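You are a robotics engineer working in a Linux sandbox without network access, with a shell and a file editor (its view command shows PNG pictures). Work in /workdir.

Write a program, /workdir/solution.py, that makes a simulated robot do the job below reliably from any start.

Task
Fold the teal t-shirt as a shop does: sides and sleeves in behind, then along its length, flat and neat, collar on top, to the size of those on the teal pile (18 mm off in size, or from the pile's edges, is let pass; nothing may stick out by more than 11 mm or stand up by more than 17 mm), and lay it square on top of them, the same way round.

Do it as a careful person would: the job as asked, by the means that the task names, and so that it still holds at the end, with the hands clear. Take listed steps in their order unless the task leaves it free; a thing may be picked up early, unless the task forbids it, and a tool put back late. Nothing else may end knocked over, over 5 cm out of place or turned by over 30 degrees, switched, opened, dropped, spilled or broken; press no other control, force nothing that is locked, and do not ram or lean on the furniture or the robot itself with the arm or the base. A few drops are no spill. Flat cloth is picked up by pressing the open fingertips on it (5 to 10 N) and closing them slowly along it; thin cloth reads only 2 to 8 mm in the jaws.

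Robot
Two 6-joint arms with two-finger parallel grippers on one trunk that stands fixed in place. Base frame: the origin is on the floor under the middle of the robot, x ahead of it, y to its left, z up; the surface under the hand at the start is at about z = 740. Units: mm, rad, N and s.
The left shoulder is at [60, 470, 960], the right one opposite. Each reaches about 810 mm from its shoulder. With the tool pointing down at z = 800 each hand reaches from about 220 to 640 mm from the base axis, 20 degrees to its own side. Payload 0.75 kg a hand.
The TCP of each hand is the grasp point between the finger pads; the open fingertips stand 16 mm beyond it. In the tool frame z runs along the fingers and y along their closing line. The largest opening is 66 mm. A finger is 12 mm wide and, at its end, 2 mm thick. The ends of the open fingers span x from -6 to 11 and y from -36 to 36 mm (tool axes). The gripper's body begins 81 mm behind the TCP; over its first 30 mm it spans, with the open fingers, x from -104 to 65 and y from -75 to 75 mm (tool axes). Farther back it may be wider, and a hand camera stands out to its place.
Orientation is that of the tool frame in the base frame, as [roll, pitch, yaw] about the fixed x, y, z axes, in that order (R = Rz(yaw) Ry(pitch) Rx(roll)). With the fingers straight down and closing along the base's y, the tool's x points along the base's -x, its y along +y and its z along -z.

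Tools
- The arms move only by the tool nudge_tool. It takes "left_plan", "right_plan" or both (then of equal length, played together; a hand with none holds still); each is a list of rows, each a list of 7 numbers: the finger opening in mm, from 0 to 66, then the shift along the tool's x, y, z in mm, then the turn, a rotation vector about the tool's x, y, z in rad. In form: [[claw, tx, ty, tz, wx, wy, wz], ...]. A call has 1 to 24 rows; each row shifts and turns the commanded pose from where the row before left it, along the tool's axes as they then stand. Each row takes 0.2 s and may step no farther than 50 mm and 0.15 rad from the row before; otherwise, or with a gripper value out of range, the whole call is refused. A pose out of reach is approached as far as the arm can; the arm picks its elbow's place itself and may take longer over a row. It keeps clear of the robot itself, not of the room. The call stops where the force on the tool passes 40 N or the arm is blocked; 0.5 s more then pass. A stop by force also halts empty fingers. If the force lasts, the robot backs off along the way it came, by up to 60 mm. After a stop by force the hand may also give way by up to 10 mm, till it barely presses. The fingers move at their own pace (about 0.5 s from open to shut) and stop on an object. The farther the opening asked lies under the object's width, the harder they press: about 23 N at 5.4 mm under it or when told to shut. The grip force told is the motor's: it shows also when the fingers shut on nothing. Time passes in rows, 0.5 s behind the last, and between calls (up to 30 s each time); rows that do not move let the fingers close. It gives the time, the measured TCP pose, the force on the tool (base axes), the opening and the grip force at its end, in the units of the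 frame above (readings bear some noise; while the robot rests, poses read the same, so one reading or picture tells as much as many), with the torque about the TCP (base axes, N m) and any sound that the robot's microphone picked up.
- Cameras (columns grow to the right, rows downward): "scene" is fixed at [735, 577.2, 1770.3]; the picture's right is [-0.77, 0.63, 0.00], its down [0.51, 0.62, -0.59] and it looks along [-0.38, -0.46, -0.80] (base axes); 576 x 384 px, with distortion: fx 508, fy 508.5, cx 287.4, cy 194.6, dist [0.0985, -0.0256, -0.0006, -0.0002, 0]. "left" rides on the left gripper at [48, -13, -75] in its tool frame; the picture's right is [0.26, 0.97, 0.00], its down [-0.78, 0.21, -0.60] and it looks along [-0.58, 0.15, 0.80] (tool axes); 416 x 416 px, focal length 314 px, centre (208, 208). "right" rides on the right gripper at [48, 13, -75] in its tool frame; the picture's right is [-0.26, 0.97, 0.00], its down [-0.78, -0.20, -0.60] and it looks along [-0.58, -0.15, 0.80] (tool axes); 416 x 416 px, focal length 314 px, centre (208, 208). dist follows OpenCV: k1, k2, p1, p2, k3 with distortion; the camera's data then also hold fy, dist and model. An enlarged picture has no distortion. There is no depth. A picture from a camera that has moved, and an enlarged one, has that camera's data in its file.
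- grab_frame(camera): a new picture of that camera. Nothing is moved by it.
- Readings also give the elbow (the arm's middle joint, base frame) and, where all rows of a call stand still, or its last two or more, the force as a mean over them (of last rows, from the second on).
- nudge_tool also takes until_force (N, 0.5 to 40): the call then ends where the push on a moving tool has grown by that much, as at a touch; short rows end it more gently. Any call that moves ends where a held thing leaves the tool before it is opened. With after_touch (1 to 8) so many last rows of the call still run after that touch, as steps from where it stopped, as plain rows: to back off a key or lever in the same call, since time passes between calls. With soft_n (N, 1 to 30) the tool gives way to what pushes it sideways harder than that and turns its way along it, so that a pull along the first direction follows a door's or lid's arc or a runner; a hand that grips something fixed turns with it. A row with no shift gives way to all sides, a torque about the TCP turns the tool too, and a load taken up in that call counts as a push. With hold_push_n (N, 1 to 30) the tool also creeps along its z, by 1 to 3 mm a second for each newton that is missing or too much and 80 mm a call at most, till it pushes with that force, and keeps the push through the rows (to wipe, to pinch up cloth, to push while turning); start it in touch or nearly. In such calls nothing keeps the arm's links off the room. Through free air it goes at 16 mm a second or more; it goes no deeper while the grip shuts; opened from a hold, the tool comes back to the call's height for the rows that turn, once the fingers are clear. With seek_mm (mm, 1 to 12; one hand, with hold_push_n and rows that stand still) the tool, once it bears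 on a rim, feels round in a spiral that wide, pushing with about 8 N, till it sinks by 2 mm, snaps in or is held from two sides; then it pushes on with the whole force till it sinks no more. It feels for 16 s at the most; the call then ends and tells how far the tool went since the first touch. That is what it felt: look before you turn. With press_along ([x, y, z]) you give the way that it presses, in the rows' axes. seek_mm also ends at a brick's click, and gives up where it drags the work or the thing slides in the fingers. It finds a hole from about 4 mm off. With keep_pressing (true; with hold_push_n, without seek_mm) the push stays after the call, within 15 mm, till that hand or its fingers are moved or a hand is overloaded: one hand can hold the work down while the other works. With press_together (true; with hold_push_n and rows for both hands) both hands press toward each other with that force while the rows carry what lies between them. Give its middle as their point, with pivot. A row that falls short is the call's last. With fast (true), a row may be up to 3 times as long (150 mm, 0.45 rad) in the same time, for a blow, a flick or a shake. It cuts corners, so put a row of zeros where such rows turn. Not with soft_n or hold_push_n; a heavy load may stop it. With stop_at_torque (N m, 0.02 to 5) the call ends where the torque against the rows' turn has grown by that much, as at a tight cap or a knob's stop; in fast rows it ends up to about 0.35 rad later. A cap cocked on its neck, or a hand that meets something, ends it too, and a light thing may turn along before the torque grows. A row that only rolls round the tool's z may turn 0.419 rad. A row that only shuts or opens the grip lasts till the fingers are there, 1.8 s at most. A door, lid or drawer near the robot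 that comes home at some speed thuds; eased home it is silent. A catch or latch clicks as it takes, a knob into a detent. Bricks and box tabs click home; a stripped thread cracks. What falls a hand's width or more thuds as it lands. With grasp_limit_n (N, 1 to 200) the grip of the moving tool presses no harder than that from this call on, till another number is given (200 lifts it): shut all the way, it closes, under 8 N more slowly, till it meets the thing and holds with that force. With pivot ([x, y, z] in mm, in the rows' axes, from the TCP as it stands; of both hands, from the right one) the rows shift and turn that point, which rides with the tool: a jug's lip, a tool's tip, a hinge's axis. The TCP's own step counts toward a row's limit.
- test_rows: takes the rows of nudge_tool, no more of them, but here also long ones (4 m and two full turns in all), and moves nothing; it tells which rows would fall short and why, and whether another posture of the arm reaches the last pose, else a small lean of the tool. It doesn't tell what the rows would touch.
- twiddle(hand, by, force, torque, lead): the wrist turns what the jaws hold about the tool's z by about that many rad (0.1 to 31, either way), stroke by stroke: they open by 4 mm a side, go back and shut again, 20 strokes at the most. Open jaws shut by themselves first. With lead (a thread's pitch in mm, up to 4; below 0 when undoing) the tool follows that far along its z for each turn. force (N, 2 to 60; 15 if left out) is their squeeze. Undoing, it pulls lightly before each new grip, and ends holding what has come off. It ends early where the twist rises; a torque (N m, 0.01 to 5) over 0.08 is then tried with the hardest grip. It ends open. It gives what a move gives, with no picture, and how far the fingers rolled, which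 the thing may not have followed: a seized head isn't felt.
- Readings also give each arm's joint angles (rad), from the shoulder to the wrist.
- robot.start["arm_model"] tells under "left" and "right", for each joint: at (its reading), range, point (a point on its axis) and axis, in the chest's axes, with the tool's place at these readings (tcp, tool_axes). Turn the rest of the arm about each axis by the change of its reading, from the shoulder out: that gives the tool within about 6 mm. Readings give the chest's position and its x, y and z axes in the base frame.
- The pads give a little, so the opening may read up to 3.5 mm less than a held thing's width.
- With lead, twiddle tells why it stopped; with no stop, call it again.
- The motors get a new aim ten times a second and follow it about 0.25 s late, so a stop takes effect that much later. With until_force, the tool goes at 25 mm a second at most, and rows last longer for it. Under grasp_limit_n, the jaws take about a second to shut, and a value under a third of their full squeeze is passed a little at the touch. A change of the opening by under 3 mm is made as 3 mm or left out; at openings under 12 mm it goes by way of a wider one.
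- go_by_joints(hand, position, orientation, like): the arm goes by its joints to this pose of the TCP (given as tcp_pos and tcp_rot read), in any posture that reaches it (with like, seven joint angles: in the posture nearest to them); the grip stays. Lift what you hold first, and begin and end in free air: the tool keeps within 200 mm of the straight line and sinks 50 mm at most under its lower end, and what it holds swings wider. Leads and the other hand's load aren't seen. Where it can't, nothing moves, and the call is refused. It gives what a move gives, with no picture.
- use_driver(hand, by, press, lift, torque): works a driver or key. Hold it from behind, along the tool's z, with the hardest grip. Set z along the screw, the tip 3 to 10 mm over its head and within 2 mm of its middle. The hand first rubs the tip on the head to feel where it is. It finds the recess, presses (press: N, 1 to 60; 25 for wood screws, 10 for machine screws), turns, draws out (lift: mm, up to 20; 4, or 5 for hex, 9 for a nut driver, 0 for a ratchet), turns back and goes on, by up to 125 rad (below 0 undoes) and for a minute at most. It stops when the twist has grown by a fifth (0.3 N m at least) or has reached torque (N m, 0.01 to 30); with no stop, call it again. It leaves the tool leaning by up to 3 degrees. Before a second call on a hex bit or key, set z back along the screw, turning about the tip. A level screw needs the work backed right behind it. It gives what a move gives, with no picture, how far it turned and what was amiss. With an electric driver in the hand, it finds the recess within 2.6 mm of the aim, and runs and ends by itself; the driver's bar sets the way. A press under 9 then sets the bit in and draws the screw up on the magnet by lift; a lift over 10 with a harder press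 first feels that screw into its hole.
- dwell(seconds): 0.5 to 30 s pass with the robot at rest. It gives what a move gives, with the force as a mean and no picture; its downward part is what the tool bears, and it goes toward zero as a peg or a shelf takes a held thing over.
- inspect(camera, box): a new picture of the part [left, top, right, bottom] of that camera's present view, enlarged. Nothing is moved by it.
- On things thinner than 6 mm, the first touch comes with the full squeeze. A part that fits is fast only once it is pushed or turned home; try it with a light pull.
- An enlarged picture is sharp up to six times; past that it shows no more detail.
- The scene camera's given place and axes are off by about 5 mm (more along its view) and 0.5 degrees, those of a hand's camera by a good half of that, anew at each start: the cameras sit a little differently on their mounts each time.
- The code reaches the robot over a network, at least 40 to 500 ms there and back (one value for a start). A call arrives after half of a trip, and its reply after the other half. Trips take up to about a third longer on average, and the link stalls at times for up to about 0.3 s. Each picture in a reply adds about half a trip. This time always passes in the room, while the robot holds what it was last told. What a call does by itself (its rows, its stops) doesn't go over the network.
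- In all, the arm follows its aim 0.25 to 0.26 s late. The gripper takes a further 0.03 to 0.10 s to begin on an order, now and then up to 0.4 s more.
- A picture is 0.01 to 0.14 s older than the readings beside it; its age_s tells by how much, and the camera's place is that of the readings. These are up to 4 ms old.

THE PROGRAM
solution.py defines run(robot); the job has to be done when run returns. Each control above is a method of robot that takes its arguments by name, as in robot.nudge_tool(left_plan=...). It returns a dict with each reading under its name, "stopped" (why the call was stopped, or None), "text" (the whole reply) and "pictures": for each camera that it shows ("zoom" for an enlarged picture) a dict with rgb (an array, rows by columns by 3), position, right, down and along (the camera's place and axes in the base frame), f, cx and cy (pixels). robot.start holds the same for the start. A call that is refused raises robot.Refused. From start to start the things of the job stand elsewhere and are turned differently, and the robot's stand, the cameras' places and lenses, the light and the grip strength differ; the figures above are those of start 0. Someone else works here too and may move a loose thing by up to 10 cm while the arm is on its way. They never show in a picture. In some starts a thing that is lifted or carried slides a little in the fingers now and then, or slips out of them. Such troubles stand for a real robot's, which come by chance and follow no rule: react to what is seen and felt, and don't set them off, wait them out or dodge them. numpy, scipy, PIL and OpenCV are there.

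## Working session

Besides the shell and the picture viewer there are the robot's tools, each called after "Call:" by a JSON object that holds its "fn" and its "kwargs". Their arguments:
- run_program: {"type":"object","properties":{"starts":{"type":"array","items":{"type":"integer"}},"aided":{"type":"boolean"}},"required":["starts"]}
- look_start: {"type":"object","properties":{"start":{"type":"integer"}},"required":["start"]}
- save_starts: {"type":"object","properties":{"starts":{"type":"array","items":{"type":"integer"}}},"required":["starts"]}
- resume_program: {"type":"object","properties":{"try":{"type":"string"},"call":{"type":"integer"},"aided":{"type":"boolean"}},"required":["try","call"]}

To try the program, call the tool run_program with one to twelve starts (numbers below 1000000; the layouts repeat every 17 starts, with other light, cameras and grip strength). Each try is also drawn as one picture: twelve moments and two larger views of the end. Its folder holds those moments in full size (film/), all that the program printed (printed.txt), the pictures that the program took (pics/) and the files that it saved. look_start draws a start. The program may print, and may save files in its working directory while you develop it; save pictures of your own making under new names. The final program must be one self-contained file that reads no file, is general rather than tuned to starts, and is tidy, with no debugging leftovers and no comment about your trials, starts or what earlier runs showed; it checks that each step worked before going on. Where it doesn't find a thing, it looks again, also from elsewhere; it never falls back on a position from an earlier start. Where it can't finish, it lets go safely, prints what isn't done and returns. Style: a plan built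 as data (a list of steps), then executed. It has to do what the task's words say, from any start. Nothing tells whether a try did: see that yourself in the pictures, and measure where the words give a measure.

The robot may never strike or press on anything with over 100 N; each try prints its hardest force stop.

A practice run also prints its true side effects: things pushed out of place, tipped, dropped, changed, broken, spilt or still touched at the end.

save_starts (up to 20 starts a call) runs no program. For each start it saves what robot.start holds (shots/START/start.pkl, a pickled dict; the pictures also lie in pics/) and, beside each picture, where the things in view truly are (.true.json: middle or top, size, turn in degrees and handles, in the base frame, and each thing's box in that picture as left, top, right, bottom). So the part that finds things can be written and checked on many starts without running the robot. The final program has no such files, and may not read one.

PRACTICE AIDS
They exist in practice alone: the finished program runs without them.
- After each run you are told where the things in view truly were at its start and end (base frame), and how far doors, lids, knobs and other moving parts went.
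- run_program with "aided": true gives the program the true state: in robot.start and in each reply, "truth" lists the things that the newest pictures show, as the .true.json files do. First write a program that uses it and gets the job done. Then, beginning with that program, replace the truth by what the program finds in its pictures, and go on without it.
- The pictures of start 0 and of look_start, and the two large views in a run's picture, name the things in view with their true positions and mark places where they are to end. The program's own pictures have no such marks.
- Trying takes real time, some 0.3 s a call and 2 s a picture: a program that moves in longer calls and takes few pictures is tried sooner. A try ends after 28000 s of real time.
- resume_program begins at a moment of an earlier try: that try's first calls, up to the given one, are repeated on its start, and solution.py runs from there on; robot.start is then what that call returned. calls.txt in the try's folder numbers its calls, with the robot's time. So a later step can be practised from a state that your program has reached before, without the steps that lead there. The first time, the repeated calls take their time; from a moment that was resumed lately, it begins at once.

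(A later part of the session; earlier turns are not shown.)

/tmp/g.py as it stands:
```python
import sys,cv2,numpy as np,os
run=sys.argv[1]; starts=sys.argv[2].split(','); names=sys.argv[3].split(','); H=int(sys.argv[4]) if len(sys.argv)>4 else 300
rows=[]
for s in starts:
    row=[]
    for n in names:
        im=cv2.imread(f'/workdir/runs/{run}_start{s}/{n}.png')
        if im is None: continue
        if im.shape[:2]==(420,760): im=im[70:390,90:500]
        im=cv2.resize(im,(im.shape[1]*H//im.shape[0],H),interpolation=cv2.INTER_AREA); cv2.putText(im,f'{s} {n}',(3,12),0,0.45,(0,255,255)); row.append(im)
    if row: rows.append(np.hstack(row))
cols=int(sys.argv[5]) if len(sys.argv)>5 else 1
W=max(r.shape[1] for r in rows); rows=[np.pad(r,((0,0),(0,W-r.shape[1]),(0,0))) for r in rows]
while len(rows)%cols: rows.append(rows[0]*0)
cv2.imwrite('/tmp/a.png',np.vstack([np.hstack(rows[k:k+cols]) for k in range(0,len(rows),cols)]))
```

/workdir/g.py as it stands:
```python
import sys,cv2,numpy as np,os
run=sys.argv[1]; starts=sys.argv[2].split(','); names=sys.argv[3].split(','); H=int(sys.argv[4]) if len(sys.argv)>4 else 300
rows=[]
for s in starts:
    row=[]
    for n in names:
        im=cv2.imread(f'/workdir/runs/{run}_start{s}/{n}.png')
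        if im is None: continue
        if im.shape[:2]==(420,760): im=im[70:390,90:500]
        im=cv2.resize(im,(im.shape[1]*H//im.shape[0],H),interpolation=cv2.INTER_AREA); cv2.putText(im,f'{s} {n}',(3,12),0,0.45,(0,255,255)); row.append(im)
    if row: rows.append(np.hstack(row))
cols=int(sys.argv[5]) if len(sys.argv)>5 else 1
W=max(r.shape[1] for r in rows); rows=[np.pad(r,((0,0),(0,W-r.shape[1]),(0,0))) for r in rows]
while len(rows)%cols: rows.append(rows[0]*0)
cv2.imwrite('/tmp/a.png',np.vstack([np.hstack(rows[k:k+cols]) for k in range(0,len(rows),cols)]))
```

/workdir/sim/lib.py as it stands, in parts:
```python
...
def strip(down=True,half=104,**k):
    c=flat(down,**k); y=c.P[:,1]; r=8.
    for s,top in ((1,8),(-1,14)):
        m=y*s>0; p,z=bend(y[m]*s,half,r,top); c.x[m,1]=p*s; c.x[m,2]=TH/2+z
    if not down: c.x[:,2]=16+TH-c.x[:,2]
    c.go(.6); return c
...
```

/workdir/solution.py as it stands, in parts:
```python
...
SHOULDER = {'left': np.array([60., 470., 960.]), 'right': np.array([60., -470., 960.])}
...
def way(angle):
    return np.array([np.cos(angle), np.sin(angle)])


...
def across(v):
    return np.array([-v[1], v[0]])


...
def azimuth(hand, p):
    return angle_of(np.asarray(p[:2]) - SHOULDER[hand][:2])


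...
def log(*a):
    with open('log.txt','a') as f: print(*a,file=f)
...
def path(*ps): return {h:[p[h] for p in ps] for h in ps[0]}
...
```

```bash
cd /workdir && for s in 9 11 5 1; do echo == $s; awk '/^FRAME/{f=1} f' runs/014_start$s/log.txt | cut -c1-330 | head -16; done; echo; tail -12 runs/014_start13/log.txt | cut -c1-400; tail -12 runs/014_start6/log.txt | cut -c1-400
```

```text
== 9
FRAME [244.00090258  11.1026894 ] [ 0.99999466 -0.00326921] 348.0800008541989
LINE [239.99081746 -96.88477785] [685.99209219 -98.34285906]
 t 163.5   | r [ 516. -283. 1039.] [ 0.16  1.24 -1.1 ] err [14. -3.  9.] F [1.0, 0.0, 0.5] gap 66.0
TAKE left [251. -97.] [ 1. -0.] 0
 t 167.1   | l [263. -97. 785.] [ 0.11 -0.01 -0.01] err [13.  0. 13.] F [0.3, -1.0, 1.1] gap 38.1
 t 168.5   | l [257. -96. 758.] [ 0.11 -0.01  0.01] err [21.  1. 12.] F [0.4, -0.8, 7.6] gap 38.3
   pinch miss [ 7.52  0.9   1.59  0.01 -0.01  0.01]
TAKE right [672. -98.] [ 1. -0.] 0.25
 t 173.1   | r [ 673. -100.  775.] [0.81 0.23 0.23] err [13. -0.  8.] F [-3.5, -3.1, 2.2] gap 38.1
 t 180.6   | r [666. -92. 756.] [0.85 0.25 0.22] err [18. 10. 11.] F [-2.2, -1.6, 8.4] gap 4.2
   pinch miss [ 6.09  9.11  5.81  0.02  0.04 -0.02]
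PAIR [468.52890954 -92.38208575] 419.5772024107022 3.159202211136739
 t 186.3   | l [ 691.  346. 1120.] [ 0.68 -0.16 -1.57] err [12.  7. -4.] F [1.2, -0.9, 0.6] gap 0.0 | r [ 693. -105. 1106.] [ 0.94  0.6  -1.38] err [ 17. -11. -14.] F [-6.0, -3.7, -1.6] gap 3.5
 t 187.3   | l [ 691.  346. 1120.] [ 0.68 -0.16 -1.57] err [12.  7. -4.] F [0.2, -0.8, 1.1] gap 0.0 | r [ 693. -105. 1106.] [ 0.94  0.6  -1.38] err [ 17. -11. -14.] F [-5.3, -3.4, -1.8] gap 3.5
 t 191.8   | l [379. 338. 787.] [-0.01 -0.01 -1.58] err [15.  2. -4.] F [2.7, -1.2, -1.5] gap 0.0 | r [380. -80. 775.] [-0.01 -0.38 -1.36] err [ 16.   0. -15.] F [3.6, 5.2, -1.6] gap 3.5
 t 193.7   | l [328. 340. 768.] [-0.   -0.02 -1.58] err [14.  3. -2.] F [2.5, -1.2, -2.1] gap 0.0 | r [332. -78. 760.] [-0.   -0.37 -1.37] err [18.  2. -9.] F [3.5, 3.9, 1.6] gap 2.0
== 11
FRAME [238.06609545   8.7313376 ] [0.99986705 0.01630585] 346.61557782338815
LINE [236.0571724  -99.31578438] [688.09383572 -91.94396223]
 t 152.8   | r [ 503. -280. 1036.] [ 0.16  1.2  -1.09] err [-0. -1.  7.] F [0.7, 0.3, 0.7] gap 66.0
TAKE left [247. -99.] [1.   0.02] 0
 t 156.2   | l [248. -99. 778.] [0.1  0.   0.02] err [3. 0. 6.] F [-1.0, 2.6, 0.4] gap 38.0
 t 157.2   | l [ 248. -101.  760.] [ 0.1  -0.    0.02] err [ 5. -2.  7.] F [0.2, 0.3, 5.4] gap 38.0
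   pinch miss [ 2.72 -2.25  3.58  0.   -0.01 -0.  ]
TAKE right [674. -92.] [1.   0.02] 0.5
 t 161.8   | r [659. -97. 765.] [0.67 0.4  0.52] err [-5.  1. -2.] F [-3.6, -3.3, 2.0] gap 38.0
 t 164.7   | r [670. -90. 760.] [0.71 0.42 0.51] err [1. 8. 3.] F [-5.4, -3.1, 8.7] gap 2.0
   pinch miss [ 6.2   8.01  8.38  0.01  0.02 -0.01]
PAIR [465.19765751 -92.59972486] 430.7978859867149 3.1822504974084485
 t 170.1   | l [ 677.  270. 1124.] [ 0.72 -0.24 -1.59] err [-1.  0.  1.] F [-5.1, 2.2, -2.9] gap 0.0 | r [ 673. -171. 1110.] [ 0.83  0.42 -1.1 ] err [ -4.   1. -11.] F [-4.5, -2.9, -3.0] gap 2.0
 t 170.9   | l [ 677.  270. 1124.] [ 0.73 -0.24 -1.59] err [-1.  0.  1.] F [-5.1, 2.2, -1.9] gap 0.0 | r [ 673. -171. 1110.] [ 0.83  0.42 -1.1 ] err [ -4.   1. -11.] F [-4.5, -2.7, -2.1] gap 2.0
 t 174.9   | l [364. 262. 798.] [ 0.36 -0.01 -1.59] err [ 5. -5.  8.] F [0.3, -0.2, 0.6] gap 0.0 | r [ 359. -158.  784.] [ 0.35 -0.39 -1.11] err [ 1.  3. -5.] F [1.5, 0.9, -0.2] gap 2.0
 t 176.2   | l [313. 262. 773.] [ 0.36 -0.01 -1.59] err [ 5. -5.  9.] F [-0.3, -0.4, 1.3] gap 0.0 | r [ 313. -156.  763.] [ 0.36 -0.38 -1.11] err [ 5.  5. -0.] F [2.6, 2.1, 6.0] gap 2.0
== 5
FRAME [243.99387274   8.40916887] [ 0.99997525 -0.00703597] 344.25257435787915
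LINE [240.01783291 -99.5655285 ] [ 687.98017597 -102.71745627]
 t 149.4   | r [ 503. -276. 1039.] [ 0.15  1.2  -1.09] err [-0.  3. 10.] F [0.2, -0.6, 0.5] gap 65.5
TAKE left [ 258. -100.] [ 1.   -0.01] 0
 t 153.0   | l [ 253. -104.  779.] [ 0.21 -0.01 -0.01] err [-2. -5.  7.] F [0.4, -0.5, 1.1] gap 30.0
 t 160.2   | l [ 255. -105.  762.] [ 0.22 -0.03 -0.01] err [-1. -9. 11.] F [0.2, -0.5, 8.1] gap 4.3
   pinch miss [ 0.27 -4.99  6.41  0.02 -0.03 -0.01]
TAKE right [ 667. -103.] [ 1.   -0.01] 0.25
 t 164.7   | r [ 654. -105.  769.] [0.71 0.17 0.24] err [-2.  0.  1.] F [-2.7, -2.3, 0.5] gap 29.5
 t 171.7   | r [662. -99. 756.] [0.75 0.19 0.24] err [3. 7. 3.] F [-5.2, -2.7, 8.5] gap 2.2
   pinch miss [5.76 6.52 4.67 0.02 0.01 0.  ]
PAIR [ 465.80740864 -100.50389813] 414.37224660659916 3.163608674273666
 t 177.1   | l [ 670.  257. 1120.] [ 0.72 -0.26 -1.6 ] err [-5. -5. -4.] F [-2.5, 0.6, -0.7] gap 3.1 | r [ 670. -159. 1119.] [ 0.84  0.43 -1.34] err [-3.  5. -2.] F [1.2, 1.2, 0.8] gap 1.7
 t 178.0   | l [ 670.  258. 1120.] [ 0.72 -0.26 -1.6 ] err [-5. -5. -4.] F [-2.2, 0.2, -0.5] gap 3.1 | r [ 670. -159. 1119.] [ 0.84  0.42 -1.34] err [-3.  5. -3.] F [1.5, 1.7, 0.6] gap 1.7
 t 182.4   | l [358. 255. 793.] [ 0.36 -0.01 -1.6 ] err [ 4. -4.  3.] F [0.6, -0.3, 0.8] gap 3.1 | r [ 356. -153.  781.] [ 0.35 -0.41 -1.35] err [ 1. -0. -7.] F [1.8, 1.8, -1.1] gap 1.7
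 t 183.6   | l [309. 254. 771.] [ 0.36 -0.01 -1.6 ] err [ 4. -5.  2.] F [1.0, -0.9, 0.6] gap 3.4 | r [ 307. -152.  760.] [ 0.35 -0.42 -1.35] err [ 2.  0. -8.] F [1.7, 1.7, -1.6] gap 0.0
== 1
FRAME [240.23106533   8.93489939] [0.9999888  0.00473377] 346.0817634299795
LINE [236.01522525 -99.08626776] [686.00391061 -96.95609927]
 t 171.1   | r [ 515. -277. 1037.] [ 0.16  1.2  -1.1 ] err [12.  2.  8.] F [0.7, -0.2, 0.9] gap 66.0
TAKE left [247. -99.] [1. 0.] 0
 t 174.9   | l [ 256. -101.  780.] [ 0.1  -0.01 -0.  ] err [10. -2.  8.] F [-0.1, -0.1, 1.7] gap 29.8
 t 179.4   | l [ 253. -100.  759.] [ 0.12 -0.01  0.01] err [18. -4.  8.] F [-0.6, 4.2, 6.2] gap 3.1
   pinch miss [ 7.53 -1.34  2.7   0.02 -0.01  0.01]
TAKE right [672. -97.] [1. 0.] 0.25
 t 184.2   | r [671. -97. 768.] [0.81 0.21 0.26] err [11.  2.  1.] F [-1.8, -2.9, 2.3] gap 30.1
 t 191.6   | r [666. -95. 755.] [0.84 0.23 0.25] err [16.  8.  3.] F [-3.5, -1.9, 9.7] gap 2.5
   pinch miss [ 5.85  4.89  4.34  0.02  0.01 -0.  ]
PAIR [466.54587749 -96.42335019] 423.1740305949746 3.1624865692347353
 t 197.4   | l [ 686.  316. 1117.] [ 0.66 -0.18 -1.58] err [12. -4. -8.] F [1.6, -1.9, -0.8] gap 2.5 | r [ 684. -113. 1109.] [ 0.9   0.53 -1.33] err [ 11.   2. -11.] F [-4.8, -3.2, -3.0] gap 2.5
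 t 202.1   | l [373. 318. 787.] [-0.01 -0.01 -1.58] err [13. -0. -4.] F [1.6, -0.3, -1.6] gap 2.5 | r [ 372. -100.  773.] [-0.01 -0.41 -1.34] err [ 12.   2. -17.] F [3.7, 4.4, -2.0] gap 2.5
 t 203.6   | l [329. 316. 766.] [ 0.01 -0.02 -1.58] err [19. -2.  1.] F [4.2, -0.3, 3.5] gap 2.5 | r [ 331. -100.  758.] [ 0.01 -0.4  -1.34] err [21.  2. -5.] F [4.2, 3.4, 4.6] gap 2.5
 t 204.7   | l [311. 316. 766.] [ 0.01 -0.02 -1.58] err [19. -4.  1.] F [4.3, -1.7, 3.3] gap 2.5 | r [ 307. -101.  759.] [ 0.   -0.41 -1.34] err [ 17.   3. -10.] F [2.1, 4.1, 1.3] gap 2.5

 t 341.0   | r [ 404. -574.  984.] [ 0.65 -0.2  -0.17] err [ 18.  -3. -43.] F [-0.5, -0.4, -1.0] gap 65.8
 t 346.4   | r [ 507. -584. 1144.] [ 0.9  -0.25 -3.13] err [ 18.  -4. -42.] F [-2.6, -0.3, -1.4] gap 65.8
  view 39 right
  SLAB {'centre': [414.0, -545.0, 771.0], 'size': [215.0, 244.0, 21.0], 'yaw': -124.0, 'tilt': 0, 'foot_top_z': [761.0, 781.0]}
  SLAB {'centre': [425.0, -543.0, 750.0], 'size': [215.0, 244.0, 21.0], 'yaw': -119.0, 'tilt': 0, 'foot_top_z': [738.0, 762.0]}
PILE [ 437. -572.] -0.418 261.35009765625 223.17308044433594
PUSH [ 4.3725e+02 -5.7244e+02 -4.2000e-01] [ 4.5774e+02 -5.7203e+02 -3.6000e-01] 22 -> 5 0 -59.0 [ 4.5916e+02 -5.7439e+02 -3.6000e-01]
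 t 352.1   | r [ 389. -567. 1033.] [ 0.65 -0.21 -0.21] err [14.  1. -6.] F [1.5, 1.0, 0.5] gap 65.8
 t 357.5   | r [ 269. -556.  922.] [ 0.41 -0.19  2.71] err [15. -1. -3.] F [2.6, 1.1, 0.7] gap 65.8
 t 358.5  SHORT | r [ 271. -557.  872.] [ 0.42 -0.19  2.73] err [ 15.  -1. -16.] F [-0.5, 1.0, 0.6] gap 65.8
 t 359.3  SHORT | r [ 271. -557.  872.] [ 0.42 -0.19  2.73] err [12.  0. 22.] F [0.3, -0.1, 1.0] gap 65.8
 t 360.0  SHORT | r [ 271. -557.  872.] [ 0.42 -0.19  2.73] err [ 1.  6. 55.] F [-0.9, 0.1, 1.1] gap 65.8
TAKE right [318.  87.] 0.00744470795741397 0.45
 t 298.2   | r [318.  85. 773.] [ 0.45 -0.    0.01] err [ 7. -2.  3.] F [-0.7, -2.4, 0.1] gap 34.0
 t 305.3   | r [318.  89. 759.] [0.47 0.01 0.  ] err [14.  0.  4.] F [0.4, 1.0, 7.5] gap 2.8
   pinch miss [ 7.23  2.22  4.47  0.02  0.01 -0.  ]
PAIR [400.46043966  87.38192357] 149.98727251579348 -0.030097178422821003
 t 308.3   | l [480. -43. 997.] [ 0.26 -0.48 -2.93] err [  8.  -1. -18.] F [1.0, -0.4, -2.0] gap 2.4 | r [ 324.  -74. 1010.] [0.44 0.03 0.21] err [ 5.  3. -7.] F [1.3, 3.9, -0.1] gap 2.5
 t 312.7   | l [ 518. -169. 1028.] [ 0.69 -1.2  -1.33] err [ 8. -1. -6.] F [-4.1, 2.1, 0.2] gap 2.4 | r [ 554. -333. 1046.] [-0.04  0.12  1.81] err [ 5. -0. -1.] F [-5.3, -0.4, -2.5] gap 2.4
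 t 316.6   | l [ 284. -224.  812.] [ 0.54 -0.62 -1.3 ] err [22. -1.  5.] F [3.8, -4.1, 6.1] gap 2.4 | r [ 305. -386.  813.] [0.32 0.2  1.81] err [10. -1.  2.] F [2.2, 0.7, -1.4] gap 2.5
 t 317.6   | l [ 284. -225.  812.] [ 0.54 -0.63 -1.3 ] err [42. -2. 10.] F [4.3, -5.3, 5.2] gap 2.4 | r [ 295. -386.  811.] [0.32 0.2  1.81] err [10. -1.  2.] F [2.2, 0.2, -0.3] gap 2.5
 t 318.7  SHORT | l [ 284. -225.  812.] [ 0.54 -0.63 -1.3 ] err [44. -1. 10.] F [3.3, -4.0, 4.4] gap 30.7 | r [ 286. -387.  811.] [0.32 0.2  1.81] err [ 4. -1.  2.] F [1.8, 0.5, -1.0] gap 30.7
 t 319.8  SHORT | l [ 284. -225.  812.] [ 0.54 -0.63 -1.3 ] err [50. -0. 10.] F [3.6, -4.3, 3.7] gap 30.7 | r [ 280. -388.  811.] [0.32 0.2  1.81] err [ 4. -1.  2.] F [1.8, 1.0, -0.1] gap 30.7
 t 321.3  SHORT | l [ 285. -224.  812.] [ 0.54 -0.62 -1.3 ] err [59.  3. 10.] F [2.3, -0.5, 3.6] gap 37.7 | r [ 272. -389.  810.] [0.32 0.2  1.81] err [ 4. -1.  2.] F [2.1, 0.4, -0.8] gap 37.7
```

```bash
cd /workdir && cat > /tmp/c2.py <<'E'
import re,glob,numpy as np,sys
sys.path.insert(0,'/workdir')
import solution as S
np.set_printoptions(suppress=True,precision=2,linewidth=200)
D=[]
for f in sorted(glob.glob('runs/01[2-7]*/log.txt')):
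    prev=cur=[]; k=0
    for l in open(f):
        ms=list(re.finditer(r'\| ([lr]) \[([^\]]*)\] \[([^\]]*)\] err \[([^\]]*)\] F \[([^\]]*)\] gap (\S+)',l))
        if ms: prev,cur,k=cur,ms,0
        elif 'pinch miss' in l and k<len(cur):
            m=cur[k]; k+=1; q=np.array([float(v) for v in (m[2]+' '+m[3]).split()]); miss=np.array([float(v) for v in l.split('[')[1].split(']')[0].split()])
            h={'l':'left','r':'right'}[m[1]]
            if float(m[6])<15 and np.abs(miss[:2]).max()<16 and q[0]>275: D.append((h,q,miss,float(m[6]),len(cur)))
A=[];b=[]
for h,q,miss,g,n in D:
    d=S.way(S.azimuth(h,q)); tip=miss[:2]+16*miss[3:5]; r=np.linalg.norm(q[:2]-S.SHOULDER[h][:2])
    for i in (0,1): A.append([d[i],d[i]*(r-550)/100,q[3+i],S.across(d)[i]*(1 if h=='left' else -1),i==0]); b.append(tip[i])
A=np.array(A,float);b=np.array(b)
for cols in ([0],[0,2],[0,1,2],[0,1,2,3,4]):
    x=np.linalg.lstsq(A[:,cols],b,rcond=None)[0]; print(len(D),cols,x,b.std(),(b-A[:,cols]@x).std())
x=np.linalg.lstsq(A,b,rcond=None)[0]; r=(b-A@x).reshape(-1,2)
for lo,hi in ((0,.1),(.1,.4),(.4,.7),(.7,1.2)):
    k=np.array([lo<=np.linalg.norm(d[1][3:5])<hi for d in D]); print(lo,k.sum(),r[k].mean(0),r[k].std(0),np.mean([d[2][2] for d,kk in zip(D,k) if kk]))
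E
python3 /tmp/c2.py; grep -h "^TAKE\|GAPS" runs/016_start0/log.txt; python3 gaps.py 2>&1 | head -30; cat gaps.py
```

```text
545 [0] [4.27] 4.205819715205553 3.3278672182031053
545 [0, 2] [3.44 6.31] 4.205819715205553 3.1099514120100396
545 [0, 1, 2] [3.57 0.25 5.9 ] 4.205819715205553 3.1058844888267463
545 [0, 1, 2, 3, 4] [ 4.45  0.3   5.95  0.55 -1.32] 4.205819715205553 3.089368606396639
0 376 [-0.37 -0.24] [2.25 2.28] 2.5339627659574466
0.1 61 [ 0.72 -0.01] [2.68 6.57] 4.244098360655737
0.4 74 [0.93 0.21] [3.53 4.21] 6.945945945945946
0.7 34 [0.8  2.67] [3.27 3.63] 8.56264705882353
TAKE left [506.  44.] [1. 0.] 0
TAKE right [352.  44.] 0.00013135710027139516 0.3
GAPS [8.1, 6.8]
Traceback (most recent call last):
  File "/workdir/gaps.py", line 2, in <module>
    for s in sys.argv[2].split(','):
             ~~~~~~~~^^^
IndexError: list index out of range
import sys,re
for s in sys.argv[2].split(','):
    L=open(f'runs/{sys.argv[1]}_start{s}/log.txt').read().split('\n'); out=[]
    for i,l in enumerate(L):
        if 'pinch miss' in l:
            m=re.search(r't ([\d.]+) .*\| (\w) \[(.*?)\].*F \[.*, (.*?)\] gap ([\d.]+)',L[i-1]); t0=float(L[i-2].split()[1])
            nx=[re.findall(r'\| %s .*? gap ([\d.]+)'%m[2],x) for x in L[i+1:i+9] if x.startswith(' t')]; nx=[x[0] for x in nx if x]
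            out.append(f"{m[2]}{m[5]}>{nx[0] if nx else ''}({float(m[1])-t0:.0f}s,{float(m[4]):.0f}N)")
    print(s,*out)
```

```bash
cd /workdir && for s in 0 1 4 9; do echo == $s; awk '/^PUSH/{f=1} f' runs/017_start$s/log.txt | cut -c1-250 | grep -v "view\|TRUTH" | head -34; done
```

```text
== 0
PUSH [ 5.2322e+02 -5.3370e+02 -1.7000e-01] [322.     4.63   0.  ] 381 cost 30 right [1] [-70.] [ 360.  -300.     0.5]
 t 270.6   | r [ 560. -642. 1007.] [ 0.32  0.11 -0.08] err [-1.  5. -5.] F [-3.6, 3.4, -0.8] gap 66.0 | l [ 358.  332. 1063.] [ 0.36 -0.18 -0.42] err [-2.  2.  3.] F [1.9, -0.5, 0.4] gap 65.8
 t 274.5   | r [ 569. -686.  776.] [0.03 0.22 1.4 ] err [ 0.  3. -2.] F [0.8, -0.9, 1.7] gap 66.0 | l [ 358.  332. 1063.] [ 0.36 -0.17 -0.42] err [-2.  2.  3.] F [1.4, -0.4, -0.4] gap 65.8
 t 275.3   | r [ 567. -685.  764.] [0.02 0.22 1.4 ] err [-2.  8. -5.] F [-4.6, 2.3, 0.9] gap 66.0
 t 278.8   | r [ 476. -371.  767.] [-0.1   0.19  2.06] err [-2. -1. -2.] F [4.9, 0.2, 0.1] gap 66.0
 t 279.6   | r [ 475. -371.  767.] [-0.11  0.19  2.06] err [-5. -2. -2.] F [-0.4, 0.1, -0.1] gap 66.0
 t 281.2   | r [ 491. -396.  898.] [-0.13  0.19  2.07] err [ -7.   4. -11.] F [-0.1, 0.2, -1.8] gap 66.0
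 t 286.6   | r [ 425. -325. 1094.] [ 0.5   0.37 -0.89] err [ 1. -2.  1.] F [2.1, 0.2, 0.0] gap 66.0
 t 289.7   | r [ 387. -288. 1185.] [ 0.81  0.46 -2.38] err [ 0. -4. -0.] F [1.5, -0.3, 1.7] gap 66.0
  SLAB {'centre': [379.0, -295.0, 771.0], 'size': [215.0, 244.0, 21.0], 'yaw': -60.0, 'tilt': 0, 'foot_top_z': [761.0, 781.0]}
  SLAB {'centre': [390.0, -293.0, 750.0], 'size': [215.0, 244.0, 21.0], 'yaw': -63.0, 'tilt': 0, 'foot_top_z': [738.0, 762.0]}
PILE [ 371. -297.] 0.494 233.79896545410156 210.3648681640625
PUSH [ 370.86 -297.31    0.49] [322.     4.63   0.  ] 193 cost 9 right [1] [22.] [322.     4.63  -0.  ]
 t 296.1   | r [ 409. -392. 1014.] [0.2  0.29 0.58] err [-4.  1.  2.] F [-1.9, 0.8, -1.0] gap 66.0 | l [ 357.  332. 1062.] [ 0.36 -0.18 -0.42] err [-3.  2.  2.] F [0.2, -0.1, 0.3] gap 65.8
 t 299.9   | r [ 422. -436.  785.] [-0.09  0.19  2.05] err [1. 1. 7.] F [0.5, -0.2, 1.3] gap 66.0 | l [ 357.  332. 1062.] [ 0.36 -0.18 -0.42] err [-3.  2.  2.] F [-0.1, -0.1, 0.9] gap 65.8
 t 300.7   | r [ 422. -435.  767.] [-0.09  0.19  2.05] err [2. 2. 8.] F [1.4, -0.5, 0.9] gap 66.0
 t 303.9   | r [ 306. -120.  769.] [0.   0.2  1.56] err [ 6. -6.  9.] F [-2.7, -7.2, 8.8] gap 65.8
 t 304.8   | r [ 305. -115.  768.] [0.01 0.2  1.54] err [11. -8. 11.] F [-0.6, -7.9, 10.1] gap 66.0
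 t 306.4   | r [ 290. -147.  893.] [-0.01  0.18  1.58] err [-5. -4. -4.] F [-0.5, -0.2, -1.1] gap 66.0
 t 311.8   | r [ 331.    2. 1145.] [ 0.39  0.73 -1.33] err [ 0. -5.  0.] F [-1.5, -3.7, -0.8] gap 66.0
 t 313.4   | r [ 336.   28. 1186.] [ 0.45  0.81 -1.82] err [-1. -5. -0.] F [-1.6, -3.3, -1.5] gap 66.0
  SLAB {'centre': [324.0, -2.0, 771.0], 'size': [215.0, 244.0, 21.0], 'yaw': -87.0, 'tilt': 0, 'foot_top_z': [761.0, 781.0]}
  SLAB {'centre': [337.0, -5.0, 750.0], 'size': [215.0, 244.0, 21.0], 'yaw': -88.0, 'tilt': 0, 'foot_top_z': [738.0, 762.0]}
PILE [317.  -4.] 0.043 234.73475646972656 207.97743225097656
PUSH [ 3.1679e+02 -4.2300e+00  4.0000e-02] [322.     4.63   0.  ] 8 cost 9 right [1] [35.] [3.18e+02 4.63e+00 2.00e-02]
 t 319.3   | l [468. 125. 913.] [-0.1  -0.52 -1.73] err [-2.  6.  3.] F [-3.1, 1.8, -0.7] gap 43.7 | r [466. -52. 917.] [0.13 0.54 1.21] err [-4. -1.  2.] F [-3.5, -1.4, -0.8] gap 43.9
 t 320.2   | l [473. 116. 906.] [-0.12 -0.54 -1.78] err [-2.  5.  2.] F [-3.4, 2.1, -0.3] gap 43.7 | r [472. -55. 905.] [0.11 0.53 1.34] err [-4. -1.  2.] F [-3.8, -3.5, 0.1] gap 43.9
 t 321.6   | l [477. 111. 779.] [-0.11 -0.54 -1.8 ] err [3. 1. 9.] F [0.9, -0.2, -0.4] gap 43.7 | r [475. -53. 774.] [0.12 0.54 1.34] err [-0.  2.  5.] F [-1.1, -1.3, 2.1] gap 43.9
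 t 328.8   | l [481. 106. 766.] [-0.1  -0.57 -1.8 ] err [11. -3. 19.] F [1.7, -0.7, 9.7] gap 5.2 | r [484. -53. 764.] [0.15 0.56 1.34] err [ 9.  3. 12.] F [-1.7, -3.0, 11.1] gap 7.5
   pinch miss [ 6.75 -4.58 12.59  0.03 -0.04  0.  ]
   pinch miss [ 8.880e+00  1.720e+00  1.038e+01  2.000e-02  3.000e-02 -1.000e-02]
GAPS [5.2, 7.5]
PAIR [483.19554931  26.4969491 ] 141.9457904207007 1.6185132199823937
TARGET [ 3.16792450e+02 -4.22641754e+00  4.34508963e-02] [208.89438485  -8.91763786]
== 1
PUSH [ 4.5457e+02 -5.2125e+02  5.2000e-01] [322.   -22.84   0.  ] 330 cost 5 right [1] [8.] [322.   -22.84   0.  ]
 t 291.0   | r [ 523. -651.  779.] [-0.1   0.2  -1.06] err [2. 1. 1.] F [-0.6, 0.9, 0.8] gap 65.4 | l [ 361.  336. 1061.] [ 0.35 -0.17 -0.43] err [1. 6. 0.] F [1.2, -1.2, 0.5] gap 66.0
 t 292.2   | r [ 521. -651.  766.] [-0.09  0.2  -1.06] err [3. 2. 1.] F [1.6, -0.5, 1.3] gap 65.4
 t 297.3 stopped in row 21 (right hand): the force on the tool passed its limit at 40 N (the readings are from after the stop); the commanded pose is now the measured one SHORT | r [ 345. -276.  772.] [-0.01  0.21 -1.47] err [ 7. -5.  7.] F [1.3, 0.7
   TEXT time_s: 297.3 / left_tcp_pos: [363.5, 339.7, 1060.0] / left_tcp_rot: [3.125, 0.398, 2.706] / left_ft_force: [-0.1, 0.2, 0.2] / left_wrist_torque: [0.0, 0.08, 0.03] / left_finger_gap: 66.0 / left_gripper_force: 0.0 / left_joint angles: [0.41, 
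== 4
PUSH [ 3.7668e+02 -6.6806e+02  3.7000e-01] [322.     2.86   0.  ] 408 cost 19 right [1] [15.] [322.     2.86  -0.  ]
 t 277.6   | r [ 416. -805.  776.] [-0.07  0.21 -1.21] err [ 1.  5. -1.] F [0.0, 0.3, 1.5] gap 65.6 | l [ 359.  331. 1059.] [ 0.36 -0.18 -0.43] err [-1.  1. -1.] F [1.0, 0.0, -0.2] gap 65.8
 t 278.6   | r [ 415. -803.  763.] [-0.08  0.22 -1.21] err [ 1. 12. -5.] F [-3.1, 2.3, 1.0] gap 65.6
 t 282.6 stopped in row 17 (right hand): the force on the tool passed its limit at 40 N (the readings are from after the stop); the commanded pose is now the measured one SHORT | r [ 331. -446.  772.] [-0.01  0.2  -1.42] err [5. 8. 4.] F [-1.6, 0.1, 
   TEXT time_s: 282.6 / left_tcp_pos: [356.4, 324.7, 1060.1] / left_tcp_rot: [-3.07, 0.393, 2.74] / left_ft_force: [0.2, 0.3, 0.3] / left_wrist_torque: [-0.02, 0.05, -0.01] / left_finger_gap: 65.8 / left_gripper_force: 0.1 / left_joint angles: [0.415
== 9
```

```bash
cd /workdir && cat > /tmp/c3.py <<'E'
import re,glob,numpy as np,sys,ast
np.set_printoptions(suppress=True,precision=2,linewidth=200)
for f in sorted(glob.glob('runs/01[2-7]*/log.txt')):
    S=[]; out=[]
    for l in open(f):
        if 'view' in l: S=[]
        if 'SLAB' in l: S.append(ast.literal_eval(l.split('SLAB')[1].strip()))
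        if l.startswith('PILE') and len(S)==2:
            c=np.array([float(v) for v in l.split('[')[1].split(']')[0].split()]); r=l.split(']')[1].split(); S.sort(key=lambda s:-s['centre'][2])
            t,b=(np.array(s['centre'][:2]) for s in S); ang=np.degrees(float(r[0]))-90
            out.append(f"{t} e{c-t} b{b-t} a{ang-S[0]['yaw']:.0f}/{S[1]['yaw']-S[0]['yaw']:.0f} {float(r[1]):.0f}x{float(r[2]):.0f}"); S=[]
    if out: print(f[5:-8],' | '.join(out))
E
python3 /tmp/c3.py
```

```text
014_start0 [ 532. -530.] e[-10.  -3.] b[ 9. -5.] a-1/-2 234x211
014_start13 [ 456. -570.] e[ 2. -2.] b[10.  2.] a-1/-2 234x210 | [ 403. -282.] e[ 3. -2.] b[14.  1.] a-2/-2 233x211 | [ 414. -545.] e[13. -7.] b[11.  2.] a-2/5 261x247 | [ 414. -545.] e[ 23. -27.] b[11.  2.] a10/5 261x223
014_start15 [ 526. -698.] e[6. 1.] b[10.  3.] a-1/-2 230x211
014_start16 [ 495. -508.] e[2. 2.] b[5. 9.] a-1/-3 236x211 | [ 392. -269.] e[3. 1.] b[13.  2.] a0/-1 235x211
014_start3 [ 415. -638.] e[-5. -4.] b[10.  4.] a-3/-3 232x209
014_start4 [ 375. -668.] e[1. 0.] b[ 8. 10.] a-1/-3 234x210 | [ 379. -273.] e[ 0. -5.] b[ 8. -7.] a1/0 233x216
014_start6 [ 523. -638.] e[3. 2.] b[6. 9.] a-1/-2 233x210 | [ 396. -289.] e[ 3. 55.] b[13. -2.] a-10/-1 330x243
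014_start7 [ 401. -412.] e[-10.  -1.] b[10. -2.] a-2/-3 235x210
015_start13 [ 456. -570.] e[ 2. -1.] b[10.  2.] a-2/-2 231x211 | [ 457. -140.] e[  2. -19.] b[  9. -40.] a2/1 235x235 | [ 397. -117.] e[  5. -19.] b[ 15. -34.] a1/1 236x236 | [ 451. -569.] e[-10.   6.] b[ 8. -6.] a2/5 281x257
015_start6 [ 523. -638.] e[3. 1.] b[6. 9.] a-1/-2 233x209 | [ 552. -589.] e[-23. -28.] b[7. 8.] a19/-5 280x279
017_start0 [ 532. -530.] e[-9. -4.] b[ 9. -5.] a-0/-2 234x210 | [ 379. -295.] e[-8. -2.] b[11.  2.] a-2/-3 234x210 | [324.  -2.] e[-7. -2.] b[13. -3.] a-1/-1 235x208
017_start13 [ 456. -570.] e[ 1. -2.] b[10.  2.] a-1/-2 234x209 | [ 374. -312.] e[ 2. -3.] b[12. -2.] a-0/-2 233x210 | [ 359. -213.] e[-8.  7.] b[7. 7.] a1/-4 260x250 | [ 455. -572.] e[ 5. 16.] b[9. 4.] a1/-4 265x251 | [ 454. -577.] e[ 6. 19.] b[9. 5.] a1/-4 271x251
017_start15 [ 526. -698.] e[5. 1.] b[10.  3.] a-0/-2 232x210 | [ 450. -343.] e[ 37. -33.] b[ 71. -70.] a-10/-22 316x242
017_start16 [ 495. -508.] e[2. 2.] b[5. 9.] a-1/-3 235x210 | [343.   8.] e[ 4. -4.] b[  8. -15.] a1/0 242x216 | [334. -73.] e[3. 1.] b[14.  5.] a-1/0 238x208 | [327.   5.] e[2. 0.] b[13. -4.] a2/1 236x207
017_start2 [ 460. -459.] e[9. 4.] b[7. 9.] a2/-2 235x207 | [ 319. -181.] e[5. 1.] b[14.  1.] a1/-1 234x208 | [313.  16.] e[4. 2.] b[13. -2.] a1/0 235x208
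017_start4 [ 375. -668.] e[2. 0.] b[ 8. 10.] a-1/-3 234x210
017_start6 [ 523. -638.] e[3. 1.] b[6. 9.] a-1/-2 233x210 | [ 434. -394.] e[ 8. -1.] b[ 6. -3.] a0/-3 232x214
017_start7 [ 401. -412.] e[-10.  -3.] b[10. -2.] a-0/-3 237x208 | [ 382. -287.] e[-8.  1.] b[13.  1.] a-4/-3 235x213 | [324. -10.] e[-4.  1.] b[17. -4.] a-3/-2 237x212 | [ 353. -208.] e[ -8. -14.] b[20.  9.] a1/-3 260x258 | [ 394. -412.] e[-14.  -8.] b[16. -9.] a2/-3 270x253
017_start8 [ 482. -501.] e[-2.  2.] b[10.  3.] a-2/-3 233x210 | [ 397. -267.] e[ 16. -10.] b[ 49. -24.] a-6/-11 259x255
```

```bash
cd /workdir && python3 g.py 014 0,3,6,13 p0,pf0,pr0,h0 300
```

```text
[ WARN:0@0.025] global loadsave.cpp:275 findDecoder imread_('/workdir/runs/014_start0/pf0.png'): can't open/read file: check file path/integrity
[ WARN:0@0.025] global loadsave.cpp:275 findDecoder imread_('/workdir/runs/014_start0/pr0.png'): can't open/read file: check file path/integrity
[ WARN:0@0.042] global loadsave.cpp:275 findDecoder imread_('/workdir/runs/014_start3/pf0.png'): can't open/read file: check file path/integrity
[ WARN:0@0.042] global loadsave.cpp:275 findDecoder imread_('/workdir/runs/014_start3/pr0.png'): can't open/read file: check file path/integrity
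[ WARN:0@0.061] global loadsave.cpp:275 findDecoder imread_('/workdir/runs/014_start6/pr0.png'): can't open/read file: check file path/integrity
[ WARN:0@0.061] global loadsave.cpp:275 findDecoder imread_('/workdir/runs/014_start6/h0.png'): can't open/read file: check file path/integrity
```

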